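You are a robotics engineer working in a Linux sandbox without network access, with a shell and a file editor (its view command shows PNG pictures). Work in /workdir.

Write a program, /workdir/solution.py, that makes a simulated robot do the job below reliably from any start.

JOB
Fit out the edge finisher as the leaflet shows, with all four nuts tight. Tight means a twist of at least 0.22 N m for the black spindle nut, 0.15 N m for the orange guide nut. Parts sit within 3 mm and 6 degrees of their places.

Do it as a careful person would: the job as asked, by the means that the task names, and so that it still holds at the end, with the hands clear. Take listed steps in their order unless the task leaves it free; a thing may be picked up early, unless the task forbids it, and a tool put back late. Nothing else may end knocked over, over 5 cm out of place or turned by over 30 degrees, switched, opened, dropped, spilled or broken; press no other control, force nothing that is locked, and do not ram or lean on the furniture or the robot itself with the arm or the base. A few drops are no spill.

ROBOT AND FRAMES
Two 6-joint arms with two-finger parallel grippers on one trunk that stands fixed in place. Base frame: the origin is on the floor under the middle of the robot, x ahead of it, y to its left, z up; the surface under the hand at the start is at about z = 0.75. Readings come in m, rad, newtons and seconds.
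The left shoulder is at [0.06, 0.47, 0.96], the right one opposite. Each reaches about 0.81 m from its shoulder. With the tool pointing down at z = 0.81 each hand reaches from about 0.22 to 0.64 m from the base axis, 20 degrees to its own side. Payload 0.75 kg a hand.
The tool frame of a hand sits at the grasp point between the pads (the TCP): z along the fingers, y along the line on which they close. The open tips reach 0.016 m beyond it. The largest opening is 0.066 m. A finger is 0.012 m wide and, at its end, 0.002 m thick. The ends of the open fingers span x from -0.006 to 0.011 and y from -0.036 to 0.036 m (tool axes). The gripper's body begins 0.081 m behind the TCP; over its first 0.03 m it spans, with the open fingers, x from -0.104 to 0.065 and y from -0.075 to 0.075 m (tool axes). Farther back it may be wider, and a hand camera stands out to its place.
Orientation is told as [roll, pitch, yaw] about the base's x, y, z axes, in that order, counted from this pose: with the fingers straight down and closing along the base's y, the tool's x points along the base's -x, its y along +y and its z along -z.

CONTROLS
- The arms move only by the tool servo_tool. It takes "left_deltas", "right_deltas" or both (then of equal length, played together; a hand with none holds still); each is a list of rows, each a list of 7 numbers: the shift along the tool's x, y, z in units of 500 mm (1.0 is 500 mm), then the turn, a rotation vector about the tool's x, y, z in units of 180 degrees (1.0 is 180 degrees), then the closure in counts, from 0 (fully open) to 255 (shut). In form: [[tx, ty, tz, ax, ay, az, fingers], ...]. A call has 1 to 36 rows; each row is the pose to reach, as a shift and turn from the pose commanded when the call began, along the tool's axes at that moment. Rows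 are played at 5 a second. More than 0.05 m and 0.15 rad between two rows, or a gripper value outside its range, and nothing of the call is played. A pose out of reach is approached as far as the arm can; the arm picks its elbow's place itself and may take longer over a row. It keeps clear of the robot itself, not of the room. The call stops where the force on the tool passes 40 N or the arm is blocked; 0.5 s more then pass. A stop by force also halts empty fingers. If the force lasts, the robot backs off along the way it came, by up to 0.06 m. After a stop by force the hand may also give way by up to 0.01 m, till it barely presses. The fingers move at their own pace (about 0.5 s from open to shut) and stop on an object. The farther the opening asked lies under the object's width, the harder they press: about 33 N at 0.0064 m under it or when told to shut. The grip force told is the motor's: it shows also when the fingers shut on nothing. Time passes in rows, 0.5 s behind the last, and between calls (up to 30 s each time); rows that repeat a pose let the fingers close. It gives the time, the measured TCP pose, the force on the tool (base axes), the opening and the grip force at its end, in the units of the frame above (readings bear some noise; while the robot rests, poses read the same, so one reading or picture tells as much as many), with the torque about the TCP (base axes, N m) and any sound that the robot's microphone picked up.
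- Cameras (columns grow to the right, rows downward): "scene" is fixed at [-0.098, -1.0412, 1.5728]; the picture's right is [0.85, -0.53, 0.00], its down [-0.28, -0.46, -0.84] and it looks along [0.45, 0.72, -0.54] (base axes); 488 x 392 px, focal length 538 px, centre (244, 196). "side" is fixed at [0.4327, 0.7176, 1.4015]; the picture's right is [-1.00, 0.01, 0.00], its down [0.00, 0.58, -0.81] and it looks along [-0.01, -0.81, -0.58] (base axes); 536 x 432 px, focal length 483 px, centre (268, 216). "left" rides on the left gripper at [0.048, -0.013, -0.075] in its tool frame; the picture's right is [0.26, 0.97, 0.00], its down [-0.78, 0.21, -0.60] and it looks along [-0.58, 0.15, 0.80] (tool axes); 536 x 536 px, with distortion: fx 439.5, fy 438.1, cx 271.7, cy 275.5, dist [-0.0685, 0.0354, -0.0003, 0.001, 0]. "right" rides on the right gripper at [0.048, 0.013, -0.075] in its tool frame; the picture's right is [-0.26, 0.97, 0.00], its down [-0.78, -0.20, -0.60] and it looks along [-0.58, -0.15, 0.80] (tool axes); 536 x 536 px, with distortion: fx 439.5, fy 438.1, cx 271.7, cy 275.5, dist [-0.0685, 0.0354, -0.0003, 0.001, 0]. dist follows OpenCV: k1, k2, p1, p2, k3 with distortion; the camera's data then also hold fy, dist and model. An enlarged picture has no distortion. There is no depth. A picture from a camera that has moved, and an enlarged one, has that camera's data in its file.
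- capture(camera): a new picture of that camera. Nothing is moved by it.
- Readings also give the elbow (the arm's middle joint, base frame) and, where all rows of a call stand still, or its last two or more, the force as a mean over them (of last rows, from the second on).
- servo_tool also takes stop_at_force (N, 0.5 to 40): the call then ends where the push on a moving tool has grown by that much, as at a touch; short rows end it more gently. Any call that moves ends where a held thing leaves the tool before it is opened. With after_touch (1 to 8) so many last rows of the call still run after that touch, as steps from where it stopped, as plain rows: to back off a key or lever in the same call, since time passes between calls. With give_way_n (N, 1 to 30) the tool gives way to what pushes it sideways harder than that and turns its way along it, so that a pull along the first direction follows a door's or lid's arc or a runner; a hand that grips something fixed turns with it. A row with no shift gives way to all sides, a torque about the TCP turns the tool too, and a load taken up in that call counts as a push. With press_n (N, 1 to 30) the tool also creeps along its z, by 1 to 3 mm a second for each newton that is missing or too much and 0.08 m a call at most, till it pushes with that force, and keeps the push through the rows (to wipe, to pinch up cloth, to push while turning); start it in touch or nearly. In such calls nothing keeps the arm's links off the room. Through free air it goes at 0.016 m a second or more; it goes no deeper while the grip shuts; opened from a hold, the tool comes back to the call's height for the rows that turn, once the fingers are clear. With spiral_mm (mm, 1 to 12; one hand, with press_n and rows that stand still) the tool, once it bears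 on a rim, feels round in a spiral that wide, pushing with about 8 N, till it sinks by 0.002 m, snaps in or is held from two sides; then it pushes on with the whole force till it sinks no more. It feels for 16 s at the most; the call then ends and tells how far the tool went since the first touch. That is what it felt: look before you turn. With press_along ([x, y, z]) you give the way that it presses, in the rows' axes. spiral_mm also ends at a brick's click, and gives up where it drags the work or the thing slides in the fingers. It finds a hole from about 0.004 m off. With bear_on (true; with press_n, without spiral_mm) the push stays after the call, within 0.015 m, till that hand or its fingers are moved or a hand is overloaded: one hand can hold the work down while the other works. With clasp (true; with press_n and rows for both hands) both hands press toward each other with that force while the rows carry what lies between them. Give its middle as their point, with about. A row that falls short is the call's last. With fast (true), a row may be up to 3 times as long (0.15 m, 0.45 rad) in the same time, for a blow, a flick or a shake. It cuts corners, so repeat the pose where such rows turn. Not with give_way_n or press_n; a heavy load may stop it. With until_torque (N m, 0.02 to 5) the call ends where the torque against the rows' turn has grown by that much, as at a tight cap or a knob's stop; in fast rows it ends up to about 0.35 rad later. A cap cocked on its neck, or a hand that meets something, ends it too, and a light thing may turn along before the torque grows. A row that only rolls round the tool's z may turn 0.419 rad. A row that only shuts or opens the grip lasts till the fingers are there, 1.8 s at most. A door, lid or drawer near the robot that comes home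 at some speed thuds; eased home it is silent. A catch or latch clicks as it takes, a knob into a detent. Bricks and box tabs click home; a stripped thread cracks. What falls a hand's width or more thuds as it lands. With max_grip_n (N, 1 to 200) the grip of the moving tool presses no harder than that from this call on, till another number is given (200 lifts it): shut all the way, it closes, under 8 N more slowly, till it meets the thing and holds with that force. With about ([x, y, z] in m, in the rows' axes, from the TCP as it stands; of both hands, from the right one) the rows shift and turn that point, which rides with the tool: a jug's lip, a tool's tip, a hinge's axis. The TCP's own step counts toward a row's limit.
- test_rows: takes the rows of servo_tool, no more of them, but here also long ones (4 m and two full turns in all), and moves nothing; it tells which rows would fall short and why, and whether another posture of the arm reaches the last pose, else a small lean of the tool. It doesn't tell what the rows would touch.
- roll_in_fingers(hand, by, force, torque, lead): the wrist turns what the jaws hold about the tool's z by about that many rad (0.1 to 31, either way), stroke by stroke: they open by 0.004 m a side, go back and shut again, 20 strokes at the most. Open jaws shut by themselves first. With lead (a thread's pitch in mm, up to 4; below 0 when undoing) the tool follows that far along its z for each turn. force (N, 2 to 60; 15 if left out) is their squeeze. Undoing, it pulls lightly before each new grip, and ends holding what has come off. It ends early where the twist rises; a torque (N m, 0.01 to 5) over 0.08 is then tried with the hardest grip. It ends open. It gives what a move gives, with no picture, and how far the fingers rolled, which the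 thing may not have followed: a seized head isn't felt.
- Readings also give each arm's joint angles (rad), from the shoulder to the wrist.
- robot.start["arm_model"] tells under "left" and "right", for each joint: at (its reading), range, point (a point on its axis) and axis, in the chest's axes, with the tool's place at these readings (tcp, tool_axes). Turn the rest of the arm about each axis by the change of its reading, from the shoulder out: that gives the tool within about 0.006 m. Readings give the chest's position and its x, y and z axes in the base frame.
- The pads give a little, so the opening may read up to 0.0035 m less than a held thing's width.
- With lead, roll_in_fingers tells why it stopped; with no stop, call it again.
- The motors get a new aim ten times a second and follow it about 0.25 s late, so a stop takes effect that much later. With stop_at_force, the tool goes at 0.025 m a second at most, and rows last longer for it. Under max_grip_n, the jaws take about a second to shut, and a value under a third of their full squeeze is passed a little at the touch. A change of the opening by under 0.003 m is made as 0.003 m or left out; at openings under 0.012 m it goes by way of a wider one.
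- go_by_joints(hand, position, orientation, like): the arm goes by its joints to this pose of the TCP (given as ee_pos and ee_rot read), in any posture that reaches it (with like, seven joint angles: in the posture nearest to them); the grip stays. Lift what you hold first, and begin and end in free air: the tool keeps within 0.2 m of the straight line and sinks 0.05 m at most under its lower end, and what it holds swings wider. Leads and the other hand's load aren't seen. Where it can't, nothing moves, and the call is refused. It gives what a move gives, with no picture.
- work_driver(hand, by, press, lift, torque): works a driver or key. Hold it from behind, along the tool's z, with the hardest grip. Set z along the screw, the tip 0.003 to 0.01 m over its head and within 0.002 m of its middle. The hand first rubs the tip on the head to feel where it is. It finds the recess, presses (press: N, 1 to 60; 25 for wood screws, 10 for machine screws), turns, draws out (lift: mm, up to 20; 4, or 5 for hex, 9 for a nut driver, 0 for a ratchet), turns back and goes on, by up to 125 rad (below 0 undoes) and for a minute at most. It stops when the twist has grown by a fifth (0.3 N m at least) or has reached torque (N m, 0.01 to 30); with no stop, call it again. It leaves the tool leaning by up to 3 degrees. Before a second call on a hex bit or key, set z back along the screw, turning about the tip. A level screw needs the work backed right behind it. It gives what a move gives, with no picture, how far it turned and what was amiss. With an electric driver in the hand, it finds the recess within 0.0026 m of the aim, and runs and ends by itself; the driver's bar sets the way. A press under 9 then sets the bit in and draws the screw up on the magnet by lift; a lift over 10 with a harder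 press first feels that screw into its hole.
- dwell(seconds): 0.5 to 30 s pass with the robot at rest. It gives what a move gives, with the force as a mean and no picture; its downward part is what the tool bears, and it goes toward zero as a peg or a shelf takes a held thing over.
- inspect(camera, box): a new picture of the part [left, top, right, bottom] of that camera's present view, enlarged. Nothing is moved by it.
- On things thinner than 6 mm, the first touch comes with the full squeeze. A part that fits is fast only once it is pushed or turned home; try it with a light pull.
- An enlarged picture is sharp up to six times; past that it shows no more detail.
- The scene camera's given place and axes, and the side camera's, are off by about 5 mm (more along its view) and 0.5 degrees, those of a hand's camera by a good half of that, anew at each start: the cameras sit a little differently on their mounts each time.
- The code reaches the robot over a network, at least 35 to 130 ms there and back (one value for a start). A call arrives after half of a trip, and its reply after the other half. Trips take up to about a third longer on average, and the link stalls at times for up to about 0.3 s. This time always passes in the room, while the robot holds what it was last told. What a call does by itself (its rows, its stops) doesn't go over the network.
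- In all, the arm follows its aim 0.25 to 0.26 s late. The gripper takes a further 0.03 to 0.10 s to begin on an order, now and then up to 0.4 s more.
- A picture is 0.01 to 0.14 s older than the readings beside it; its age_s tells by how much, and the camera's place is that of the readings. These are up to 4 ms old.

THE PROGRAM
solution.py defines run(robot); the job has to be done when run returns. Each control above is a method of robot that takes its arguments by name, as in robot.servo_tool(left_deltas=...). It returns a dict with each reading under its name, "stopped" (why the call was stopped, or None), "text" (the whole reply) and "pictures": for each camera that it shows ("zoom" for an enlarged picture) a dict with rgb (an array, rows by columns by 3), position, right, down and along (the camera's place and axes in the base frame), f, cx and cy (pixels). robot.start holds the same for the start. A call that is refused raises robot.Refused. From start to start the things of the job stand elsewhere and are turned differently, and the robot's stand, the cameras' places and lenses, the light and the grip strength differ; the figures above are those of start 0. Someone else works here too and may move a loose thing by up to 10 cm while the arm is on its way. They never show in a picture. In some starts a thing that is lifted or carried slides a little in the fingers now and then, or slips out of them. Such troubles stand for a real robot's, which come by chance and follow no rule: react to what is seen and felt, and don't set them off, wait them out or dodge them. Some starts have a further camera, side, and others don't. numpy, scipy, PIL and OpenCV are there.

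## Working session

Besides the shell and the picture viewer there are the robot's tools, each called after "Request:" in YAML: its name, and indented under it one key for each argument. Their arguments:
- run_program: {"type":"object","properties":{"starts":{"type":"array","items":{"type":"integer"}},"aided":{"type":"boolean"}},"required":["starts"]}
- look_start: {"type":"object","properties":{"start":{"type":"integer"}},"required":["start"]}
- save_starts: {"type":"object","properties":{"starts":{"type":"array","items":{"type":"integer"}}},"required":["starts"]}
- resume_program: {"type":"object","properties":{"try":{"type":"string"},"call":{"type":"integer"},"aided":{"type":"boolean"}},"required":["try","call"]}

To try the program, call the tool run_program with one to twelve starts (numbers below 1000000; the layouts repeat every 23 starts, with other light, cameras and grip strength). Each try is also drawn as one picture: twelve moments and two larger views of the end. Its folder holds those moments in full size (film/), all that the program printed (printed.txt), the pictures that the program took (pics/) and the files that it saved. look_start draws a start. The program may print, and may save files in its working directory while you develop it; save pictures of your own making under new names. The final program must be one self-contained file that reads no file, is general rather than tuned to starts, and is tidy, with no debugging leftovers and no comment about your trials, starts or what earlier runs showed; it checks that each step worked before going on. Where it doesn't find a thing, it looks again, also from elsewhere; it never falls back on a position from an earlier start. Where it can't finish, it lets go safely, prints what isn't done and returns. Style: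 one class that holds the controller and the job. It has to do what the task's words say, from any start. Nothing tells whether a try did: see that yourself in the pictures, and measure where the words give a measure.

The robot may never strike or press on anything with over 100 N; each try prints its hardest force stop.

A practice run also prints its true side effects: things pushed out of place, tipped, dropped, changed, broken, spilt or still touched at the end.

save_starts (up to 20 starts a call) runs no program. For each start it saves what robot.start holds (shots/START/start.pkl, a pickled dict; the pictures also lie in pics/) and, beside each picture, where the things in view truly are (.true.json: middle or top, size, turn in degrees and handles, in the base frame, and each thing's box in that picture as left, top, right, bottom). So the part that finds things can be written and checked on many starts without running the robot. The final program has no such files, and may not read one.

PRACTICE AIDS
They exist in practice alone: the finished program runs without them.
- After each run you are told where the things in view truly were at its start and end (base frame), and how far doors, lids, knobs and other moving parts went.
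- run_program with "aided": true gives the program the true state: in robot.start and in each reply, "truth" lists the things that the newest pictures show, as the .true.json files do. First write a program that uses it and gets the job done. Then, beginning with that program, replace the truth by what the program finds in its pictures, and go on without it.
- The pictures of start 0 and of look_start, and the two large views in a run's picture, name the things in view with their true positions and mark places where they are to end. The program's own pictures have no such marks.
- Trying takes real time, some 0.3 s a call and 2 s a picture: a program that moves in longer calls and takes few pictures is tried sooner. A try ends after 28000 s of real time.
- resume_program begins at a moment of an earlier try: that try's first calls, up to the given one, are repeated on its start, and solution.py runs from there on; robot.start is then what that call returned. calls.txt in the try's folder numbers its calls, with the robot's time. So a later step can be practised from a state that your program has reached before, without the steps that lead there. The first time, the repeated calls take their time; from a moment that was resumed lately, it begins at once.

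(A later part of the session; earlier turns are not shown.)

```bash
cd /workdir && ls && ls src dev && wc -l src/* && cat src/00_head.py
```

```text
__pycache__
dev
pics
runs
shots
solution.py
src
start0
v
dev:
a1.pkl
a1.py
a2.pkl
a2.py
a3.py
a4.py
a5.py
a6.py
a7.py
a8.py
base.py
coarse.py
cover.py
d1.py
d2.py
d3.py
d4.py
e1.py
e2.py
e3.py
e4.py
e5.py
e6.py
e7.py
e8.py
hook.py
mk.sh
mont.py
mpose.pkl
off.py
plot.py
shape.py
t1.py
t2.py
t3.py
t4.py
t5.py
t6.py
t7.py
tri.py
trk.py
x1.py
x2.py
x3.py
x4.py
x5.py
x6.py
x7.py
x8.py
xlib.py

src:
00_head.py
10_arm.py
20_fit.py
30_parts.py
35_survey.py
40_room.py
  258 src/00_head.py
  238 src/10_arm.py
  347 src/20_fit.py
   42 src/30_parts.py
  152 src/35_survey.py
  119 src/40_room.py
 1156 total
"""Fit out the edge finisher as its leaflet shows.

Lengths are in mm, angles in rad. Poses are 4 x 4 matrices. "World" is the robot's base frame as the
hand cameras see it. A hand's pose is that of its tip frame: the tool's axes, midway between the
ends of the fingers.
"""
from collections import namedtuple
from types import SimpleNamespace

import cv2
import numpy as np
from scipy.spatial.transform import Rotation

HANDS = ("left", "right")
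JOINTS = [0, 1, 3, 4, 5, 6]            # the entries of a joint reading that move
UP = np.array([0.0, 0.0, 1.0])
TOOL_DOWN = np.diag([-1.0, 1.0, -1.0])
TABLE = 750.0
WRIST = 200.0                          # from the wrist's centre to the tool's grasp point
REACH = 600.0                          # farthest the wrist's centre is sent from the shoulder
TRUNK = 143.0                          # a hand stays ahead of this x
LOOKOUT_HEIGHT = 1035.0
OPEN = 66.0
TIP = np.array([3.5, 0.0, 16.0])       # the ends of the fingers in the tool frame

# The machine's frame: in the middle of its top plate, x toward its back, y to the left.
PLATE_HEIGHT = 52.0
PLATE = (81.4, 126.6)
BODY = (85.0, 130.0)
POSTS = {                              # x, y, radius, height
    "short spindle": (12.2, 50.0, 5.0, 74.0),
    "long spindle": (12.2, -50.0, 5.0, 94.0),
    "left stud": (-59.8, 95.0, 3.0, 25.6),
    "right stud": (-59.8, -95.0, 3.0, 25.6),
}
ROUND_SOCKET = (58.2, 103.0, 21.7, 13.5)
SQUARE_SOCKET = (60.1, -106.0, 14.7, 16.0)
SITES = {**POSTS, "round socket": ROUND_SOCKET, "square socket": SQUARE_SOCKET, "studs": (-59.8, 0.0, 3.0, 25.6)}
SWITCH = (-89.0, -98.0, 7.0, 17.0, -12.0)      # x, y, half sizes and top of the room that the fingers leave it
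PITCH = {"black nut": 1.5, "orange nut": 1.0}
TWIST = {"black nut": 0.46, "orange nut": 0.32}    # about twice what counts as tight, in N m

# A part's frame lies in the middle of its underside. Its radius is half its width if it is not round.
# The face of its top ends in a bevel that drops to the rim; the mouth is the radius of its hole at the top.
Shape = namedtuple("Shape", "radius height face rim drop mouth")
PARTS = {
    "collar": Shape(16.0, 9.0, 15.1, 15.9, 0.9, 6.25),
    "drum": Shape(21.1, 42.0, 20.05, 21.0, 1.2, 6.2),
    "burnisher": Shape(24.0, 32.0, 22.75, 24.0, 1.2, 6.2),
    "spacer": Shape(11.0, 12.0, 10.1, 11.0, 0.9, 6.2),
    "felt": Shape(27.0, 18.0, 24.5, 27.0, 2.0, 6.2),
    "black nut": Shape(17.0, 16.0, 15.9, 0.0, 0.0, 5.9),
    "orange nut": Shape(12.5, 16.0, 11.45, 0.0, 0.0, 3.9),
    "jar": Shape(16.5, 40.0, 15.8, 16.8, 1.0, 0.0),
    "wax": Shape(10.0, 55.0, 9.55, 0.0, 0.5, 0.0),
    "guide": Shape(12.0, 12.0, 11.8, 0.0, 0.5, 4.0),
}
GUIDE_HALF_LENGTH = 110.0
GUIDE_HOLE = 95.0
GRIPS = {                              # how far above a part's underside the fingers may end, the best first
    "collar": (2.5,), "drum": (17.0, 26.0, 34.0), "burnisher": (13.0, 24.0), "spacer": (3.5,), "felt": (6.0, 10.0),
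    "black nut": (5.0, 9.0), "orange nut": (5.0, 9.0), "jar": (21.0, 32.0), "wax": (29.0, 43.0), "guide": (3.5,),
}

# Colours, counted from that of the table's wood: ranges of log brightness, log red / green, log green / blue.
WOOD = ((-0.9, 0.35), (-0.05, 0.05), (-0.09, 0.09))
BENCH = ((-0.5, 0.15), (-0.24, -0.19), (-0.36, -0.3))
DARK = ((-1.3, -0.4), (-0.22, -0.13), (-0.35, -0.24))
CREAM = ((0.15, 0.7), (-0.2, -0.11), (-0.28, -0.17))
YELLOW = ((-0.7, 0.6), (-0.1, 0.1), (0.2, 0.6))
TINTS = {
    "collar": ((-0.3, 1.0), (-0.24, -0.13), (-0.37, -0.24)),
    "drum": DARK,
    "burnisher": ((-1.1, -0.1), (-0.08, 0.35), (-0.3, -0.09)),
    "spacer": YELLOW,
    "felt": CREAM,
    "black nut": DARK,
    "orange nut": ((-0.6, 0.2), (0.2, 0.5), (0.1, 0.9)),
    "jar": ((-0.7, 0.2), (-0.8, -0.33), (-1.0, -0.52)),
    "wax": YELLOW,
    "guide": CREAM,
}

# The job: each part with its place in the machine's frame, in the leaflet's order.
Step = namedtuple("Step", "kind site seat")
STEPS = [
    Step("jar", "round socket", 0.0), Step("wax", "square socket", 0.0),
    Step("collar", "short spindle", 0.0), Step("collar", "long spindle", 0.0),
    Step("drum", "short spindle", 9.0), Step("burnisher", "long spindle", 9.0),
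    Step("spacer", "long spindle", 41.0),
    Step("felt", "long spindle", 53.0),
    Step("collar", "short spindle", 51.0), Step("collar", "long spindle", 71.0),
    Step("black nut", "short spindle", 60.0), Step("black nut", "long spindle", 80.0),
    Step("guide", "studs", 0.0),
    Step("orange nut", "left stud", 12.0), Step("orange nut", "right stud", 12.0),
]

MAP = (380, 480)                       # half the size of the maps of the table, which lie in the machine's frame


class Setback(Exception):
    """A step did not work out."""


# ---------------------------------------------------------------------------------------- geometry

def turn(vector):
    return cv2.Rodrigues(np.asarray(vector, float).reshape(3))[0]


def turn_vector(rotation):
    return Rotation.from_matrix(rotation).as_rotvec()


def pose(rotation=None, position=(0, 0, 0)):
    result = np.eye(4)
    result[:3, 3] = position
    if rotation is not None:
        result[:3, :3] = rotation
    return result


def inverse(p):
    return pose(p[:3, :3].T, -p[:3, :3].T @ p[:3, 3])


def apply(p, points):
    return np.asarray(points, float) @ p[:3, :3].T + p[:3, 3]


def shifted(p, shift):
    return pose(p[:3, :3], p[:3, 3] + shift)


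def nudge(step):
    """The pose of a small shift and turn, given as six numbers."""
    return pose(turn(step[3:]), step[:3])


def difference(a, b):
    """The shift and turn from a to b, in a's axes."""
    relative = inverse(a) @ b
    return np.r_[relative[:3, 3], turn_vector(relative[:3, :3])]


def between(a, b, share):
    return a @ nudge(difference(a, b) * share)


def attitude(yaw, lean):
    """Fingers closing level, leaning from straight down toward the direction yaw."""
    return turn(UP * yaw) @ turn([0, -lean, 0]) @ TOOL_DOWN


def wrap(angle, period=2 * np.pi):
    return (angle + period / 2) % period - period / 2


def heading(vector):
    return float(np.arctan2(vector[1], vector[0]))


def along(angle):
    return np.array([np.cos(angle), np.sin(angle), 0.0])


def lattice(extent, step):
    """Points that fill a box of these half sizes round the origin."""
    axes = [np.arange(-round(half / step), round(half / step) + 1) * step for half in extent]
    return np.stack(np.meshgrid(*axes, indexing="ij"), -1).reshape(-1, len(axes))


def segment(a, b, count):
    """Points on a straight edge, with its direction."""
    a, b = np.asarray(a, float), np.asarray(b, float)
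    share = (np.arange(count) + 0.5) / count
    return a + share[:, None] * (b - a), np.tile((b - a) / np.linalg.norm(b - a), (count, 1))


def arc(centre, radius, z, start, end, count):
    """Points on a level arc, with its direction."""
    angle = start + (np.arange(count) + 0.5) / count * (end - start)
    cos, sin = np.cos(angle), np.sin(angle)
    points = np.stack([centre[0] + radius * cos, centre[1] + radius * sin, np.full(count, z)], 1)
    return points, np.stack([-sin, cos, np.zeros(count)], 1)


def cylinder_outline(eye, centre, radius, low, high, count):
    """The near foot, a side, the far rim and the other side of an upright cylinder."""
    offset = eye[:2] - centre[:2]
    middle = heading(offset)
    half = np.arccos(min(radius / max(np.linalg.norm(offset), 1e-6), 0.999))
    first, second = (np.asarray(centre[:2]) + radius * along(middle + s * half)[:2] for s in (1, -1))
    side = max(2, int((high - low) / 4))
    return [arc(centre, radius, low, middle - half, middle + half, count),
            segment([*first, low], [*first, high], side),
            arc(centre, radius, high, middle + half, middle - half + 2 * np.pi, count),
            segment([*second, high], [*second, low], side)]


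def box_outline(eye, centre, half, low, high, spacing):
    """The outline of an upright box, and the near edges of its top."""
    corners = [np.asarray(centre[:2]) + np.multiply(half, s) for s in ((1, -1), (1, 1), (-1, 1), (-1, -1))]
    facing = [(eye[:2] - c) @ along(i * np.pi / 2)[:2] > 0 for i, c in enumerate(corners)]
    outline, creases = [], []
    for i, a in enumerate(corners):
        b = corners[(i + 1) % 4]
        count = max(2, int(np.linalg.norm(b - a) / spacing))
        z, following = (low if facing[k % 4] else high for k in (i, i + 1))
        outline.append(segment([*a, z], [*b, z], count))
        if facing[i]:
            creases.append(segment([*a, high], [*b, high], count))
        if following != z:
            outline.append(segment([*b, z], [*b, following], max(2, int((high - low) / spacing))))
    return outline, creases


def gather(edges):
    """Join (edge, polarity) pairs. Polarity: 1 lighter inside, -1 darker inside, 0 any contrast."""
    return (np.vstack([e[0] for e, _ in edges]), np.vstack([e[1] for e, _ in edges]),
            np.concatenate([np.full(len(e[0]), p) for e, p in edges]))


def hidden(points, eye, centre, radius, low, high):
    """Which points an upright cylinder hides from the eye."""
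    rays = eye - points
    rise = np.where(np.abs(rays[:, 2]) < 1e-6, 1e-6, rays[:, 2])
    first, last = (np.clip((z - points[:, 2]) / rise, 0, 1) for z in (low, high))
    nearest = ((np.asarray(centre[:2]) - points[:, :2]) * rays[:, :2]).sum(1) / ((rays[:, :2] ** 2).sum(1) + 1e-9)
    nearest = np.clip(nearest, first, last)
    gap = np.linalg.norm(points[:, :2] + nearest[:, None] * rays[:, :2] - centre[:2], axis=1)
    return (gap < radius) & (last > first)


def behind_machine(points, eye):
    """Which points the machine's body hides from the eye."""
    rays = eye - points
    rays[np.abs(rays) < 1e-6] = 1e-6
    low, high = ((corner - points) / rays for corner in ((-BODY[0], -BODY[1], -PLATE_HEIGHT), (*BODY, 0)))
    return np.maximum(np.minimum(low, high).max(-1), 0) < np.maximum(low, high).min(-1)


def disc(radius):
    return cv2.getStructuringElement(cv2.MORPH_ELLIPSE, (2 * radius + 1, 2 * radius + 1))


def agreement(tints, ranges):
    """How well colours lie within these ranges, from 0 to 1."""
    low, high = np.transpose(ranges).astype("f4")
    excess = np.maximum(low - tints, tints - high) / np.float32([0.15, 0.04, 0.05])
    return np.clip(1 - excess.max(-1), 0, 1)


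def sample(image, pixels):
    return cv2.remap(image, pixels[..., 0].astype("f4"), pixels[..., 1].astype("f4"), cv2.INTER_LINEAR,
                     borderMode=cv2.BORDER_REPLICATE)
```

```bash
cd /workdir && cat src/10_arm.py
```

```text
class EdgeFinisherJob:
    """The controller of both arms and the job that they do."""

    def __init__(self, robot):
        self.robot = robot
        self.reading = robot.start
        self.arm = {hand: self.describe_arm(hand) for hand in HANDS}
        self.machine = None
        self.sightings = []            # pictures of the machine, for the calibration
        self.fitted = []               # the parts that are on the machine
        self.loose = []                # the parts that lie about
        self.clutter = np.full(np.multiply(MAP, 2) + 1, -PLATE_HEIGHT, "f4")     # the height of other things

    # ------------------------------------------------------------------------------------ kinematics

    def describe_arm(self, hand):
        model = self.robot.start["arm_model"][hand]
        chest = 1000 * np.array(self.robot.start["chest position"])
        axes = np.array(model["axis"])[JOINTS]
        points = 1000 * np.array(model["point"])[JOINTS] + chest
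        tool = pose(Rotation.from_matrix(np.array(model["tool_axes"]).T).as_matrix(),
                    1000 * np.array(model["tcp"]) + chest)
        mount = inverse(tool) @ self.given_pose(self.robot.start["pictures"][hand])
        arm = SimpleNamespace(
            axes=axes / np.linalg.norm(axes, axis=1)[:, None], points=points, tool=tool,
            at=np.array(model["at"])[JOINTS], limits=np.array(model["range"])[JOINTS], shoulder=points[1],
            side=1 if hand == "left" else -1, mount=mount, tip=inverse(mount) @ pose(None, TIP),
            errors=np.zeros(17), closure=0, held=None, parked=False)
        arm.lag = self.friction(arm, arm.at)[0]
        return arm

    @staticmethod
    def forward(arm, angles):
        """The tool's pose as the motors tell it, and the joints' axes and points on them."""
        moved, axes, points = np.eye(4), np.empty((6, 3)), np.empty((6, 3))
        for i in range(6):
            axes[i], points[i] = moved[:3, :3] @ arm.axes[i], apply(moved, arm.points[i])
            rotation = turn(arm.axes[i] * (angles[i] - arm.at[i]))
            moved = moved @ pose(rotation, arm.points[i] - rotation @ arm.points[i])
        return moved @ arm.tool, axes, points

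    def jacobian(self, arm, angles):
        tool, axes, points = self.forward(arm, angles)
        return tool, np.vstack([np.cross(axes, tool[:3, 3] - points).T, axes.T])

    def solve(self, arm, target, angles):
        """The joint angles for a tool pose, nearest to the given ones."""
        scale = np.array([1, 1, 1, WRIST, WRIST, WRIST])
        for _ in range(40):
            tool, jacobian = self.jacobian(arm, angles)
            error = scale * np.r_[target[:3, 3] - tool[:3, 3], turn_vector(target[:3, :3] @ tool[:3, :3].T)]
            if np.abs(error).max() < 0.01:
                break
            jacobian = jacobian * scale[:, None]
            step = np.linalg.solve(jacobian.T @ jacobian + np.eye(6), jacobian.T @ error)
            angles = angles + step * min(1.0, 0.3 / np.abs(step).max())
            angles[2] = max(angles[2], 0.06)
        return angles

    def read_tool(self, hand):
        rotation = Rotation.from_euler("xyz", self.reading[hand + "_ee_rot"]).as_matrix() @ TOOL_DOWN
        return pose(rotation, 1000 * np.array(self.reading[hand + "_ee_pos"]))

    def read_angles(self, hand):
        return self.solve(self.arm[hand], self.read_tool(hand), np.array(self.reading[hand + "_joint angles"])[JOINTS])

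    def opening(self, hand):
        return 1000 * self.reading[hand + "_grip_width"]

    def deviation(self, arm, angles):
        """What turns a pose told by the motors into the true one: the base's shift and tilt, the joints' offsets."""
        _, axes, points = self.forward(arm, angles)
        result = pose(None, arm.errors[:3])
        for axis, point, error in zip([(1, 0, 0), (0, 1, 0), *axes], [points[0], points[0], *points], arm.errors[3:11]):
            rotation = turn(np.multiply(axis, error))
            result = result @ pose(rotation, point - rotation @ point)
        return result

    def camera_pose(self, arm, tool, angles):
        return self.deviation(arm, angles) @ tool @ arm.mount @ nudge(arm.errors[11:])

    def tip_pose(self, hand):
        arm = self.arm[hand]
        return self.camera_pose(arm, self.read_tool(hand), self.read_angles(hand)) @ arm.tip

    def angles_for(self, arm, tip, angles):
        """The joint readings at which the fingers truly have this pose, or the nearest within reach."""
        tool = self.within_reach(arm, tip) @ self.tool_in_tip(arm)
        for _ in range(2):
            angles = self.solve(arm, inverse(self.deviation(arm, angles)) @ tool, angles)
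        return angles

    @staticmethod
    def tool_in_tip(arm):
        return inverse(arm.mount @ nudge(arm.errors[11:]) @ arm.tip)

    def stretch(self, arm, tips):
        """From the shoulder to the wrist's centre, for one or many poses of the fingers."""
        wrist = self.tool_in_tip(arm) @ (0, 0, -WRIST, 1)
        return (tips @ wrist)[..., :3] - arm.shoulder - arm.errors[:3]

    @staticmethod
    def room_to_trunk(tips):
        hull = np.array([(x, y, z, 1) for x in (-108, 62) for y in (-75, 75) for z in (-97, -235)])
        return (tips[..., 0, :] @ hull.T).min(-1) - TRUNK

    def within_reach(self, arm, tip):
        """The nearest pose of the fingers at this height that the arm can take."""
        wrist = self.stretch(arm, tip)
        room = np.sqrt(max(REACH ** 2 - wrist[2] ** 2, 1.0)) / np.linalg.norm(wrist[:2])
        tip = shifted(tip, np.r_[wrist[:2] * min(room - 1, 0), 0])
        return shifted(tip, (max(-self.room_to_trunk(tip), 0), 0, 0))

    # ---------------------------------------------------------------------------------------- motion

    def friction(self, arm, angles):
        """How far each joint's aim leads it at rest, and the half width of its dead band."""
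        stretch = np.linalg.norm((self.forward(arm, angles)[2][4] - arm.shoulder)[:2]) / 1000
        return (np.array([0, -0.005 - 0.042 * stretch, -0.006, 0, 0, 0]),
                np.array([0.002, 0.0075 + 0.024 * stretch, 0.0055, 0.0025, 0.0035, 0.003]))

    def call(self, name, **arguments):
        reply = getattr(self.robot, name)(**arguments)
        if "left_ee_pos" in reply:
            self.reading = reply
        return reply

    def play(self, hand, steps, **options):
        """Play shifts and turns of the aim, each counted from the present aim in its axes."""
        rows = [[*(step[:3] / 500).tolist(), *(step[3:] / np.pi).tolist(), self.arm[hand].closure] for step in steps]
        return self.call("servo_tool", **{hand + "_deltas": rows}, **options)["stopped"]

    def drive(self, hand, aims, free=True, **options):
        """Send the joints' aims along a path and keep track of how far they lead the joints."""
        arm = self.arm[hand]
        arm.parked = False
        before = self.read_angles(hand)
        poses = [self.forward(arm, before + arm.lag)[0]]
        for aim in aims:
            start, end = poses[-1], self.forward(arm, aim)[0]
            step = difference(start, end)
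            count = int(max(np.linalg.norm(step[:3]) / 45, np.linalg.norm(step[3:]) / 0.135)) + 1
            poses += [between(start, end, (k + 1) / count) for k in range(count)]
        stopped = None
        for first in range(0, len(poses) - 1, 36):
            stopped = self.play(hand, [difference(poses[first], p) for p in poses[first + 1:first + 37]], **options)
            if stopped:
                break
        self.track_lag(hand, before, None if stopped else aims[-1], free)
        return stopped

    def track_lag(self, hand, before, aim, free):
        arm = self.arm[hand]
        angles = self.read_angles(hand)
        sag, band = self.friction(arm, angles)
        arm.lag = sag if aim is None else aim - angles
        if free:
            arm.lag = np.clip(arm.lag, sag - band, sag + band)

    def follow(self, hand, tips, pace=40.0, free=True, **options):
        """Move the fingers through these poses, by pace per row, with the joints' friction allowed for."""
        arm = self.arm[hand]
        angles, last = self.read_angles(hand), self.tip_pose(hand)
        sag, band = self.friction(arm, angles)
        lead, aims = np.clip((arm.lag - sag) / band, -1, 1), []
        for tip in tips:
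            step = difference(last, tip)
            count = int(max(np.linalg.norm(step[:3]), 330 * np.linalg.norm(step[3:])) / pace) + 1
            for k in range(count):
                following = self.angles_for(arm, between(last, tip, (k + 1) / count), angles)
                lead = np.clip(lead + (following - angles) / 0.0015, -1, 1)
                angles = following
                sag, band = self.friction(arm, angles)
                aims.append(self.reachable_aim(arm, angles + sag + band * lead))
            last = tip
        return self.drive(hand, aims + aims[-1:], free, **options)

    @staticmethod
    def reachable_aim(arm, aim):
        return np.clip(aim, arm.limits[:, 0] + 0.05, arm.limits[:, 1] - 0.05)

    def trim(self, hand, shift, height_weight=0.35):
        """A small shift of the fingers. Turning the aim is coarse, so only its position is changed."""
        arm = self.arm[hand]
        angles = self.read_angles(hand)
        sag, band = self.friction(arm, angles)
        aim, aim_jacobian = self.jacobian(arm, angles + arm.lag)
        tool, jacobian = self.jacobian(arm, angles)
        motion = jacobian[:3] + np.cross(jacobian[3:].T, tool[:3, :3] @ TIP).T
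        response = np.linalg.inv(aim_jacobian)[:, :3]
        grid = np.stack(np.meshgrid(*[np.linspace(-1, 1, 13)] * 3), -1).reshape(-1, 3)
        best = np.asarray(shift, float)
        for size in ((6, 6, 14), (1.5, 1.5, 4), (0.3, 0.3, 1)):
            tries = best + grid * size
            lead = arm.lag - sag + tries @ response.T
            moved = (lead - np.clip(lead, -band, band)) @ motion.T
            cost = (((moved - shift) * (1, 1, height_weight)) ** 2).sum(1) + 0.002 * (tries ** 2).sum(1)
            best = tries[cost.argmin()]
        stopped = self.play(hand, [np.r_[aim[:3, :3].T @ best, 0, 0, 0]] * 2)
        self.track_lag(hand, angles, None if stopped else angles + arm.lag + response @ best, True)
        return best

    def settle(self, hand, tip, point=(0, 0, 0), level=0.4, height=1.5, angle=0.02):
        """Bring a point that rides with the fingers to where it is in the pose tip. Tells what is missing."""
        for attempt in range(12):
            now = self.tip_pose(hand)
            error = apply(tip, point) - apply(now, point)
            askew = np.linalg.norm(difference(now, tip)[3:])
            coarse = askew > angle or np.linalg.norm(error[:2]) > 4 or abs(error[2]) > 4 + height
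            if coarse and attempt < 4:
                self.follow(hand, [tip], pace=10)
            elif np.linalg.norm(error[:2]) > level or abs(error[2]) > height:
                self.trim(hand, np.clip(error, -5, 5))
            else:
                break
        return apply(tip, point) - apply(self.tip_pose(hand), point)

    def sink(self, hand, goal, point, push=10.0):
        """Lower a point that rides with the fingers straight down to the goal. Tells how far above it stays."""
        pressed, sidesteps = 0.0, 0
        for _ in range(40):
            error = goal - apply(self.tip_pose(hand), point)
            if error[2] > -0.6 or pressed > push:
                break
            sidesteps = sidesteps + 1 if np.linalg.norm(error[:2]) > 0.8 and sidesteps < 3 else 0
            asked = self.trim(hand, np.r_[np.clip(error[:2], -2, 2), 0 if sidesteps else max(error[2], -2.5)])
            sunk = goal[2] - apply(self.tip_pose(hand), point)[2] - error[2]
            pressed = 0.0 if sunk > 1.5 else max(pressed - asked[2] - sunk, 0.0)
        return apply(self.tip_pose(hand), point)[2] - goal[2]

    def ask_opening(self, hand, width):
        """The fingers go to this opening during the next move."""
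        self.arm[hand].closure = int(np.clip(round(255 * (1 - width / OPEN)), 0, 255))

    def set_opening(self, hand, width, **options):
        self.ask_opening(hand, width)
        self.play(hand, [np.zeros(6)] * 2, **options)
```

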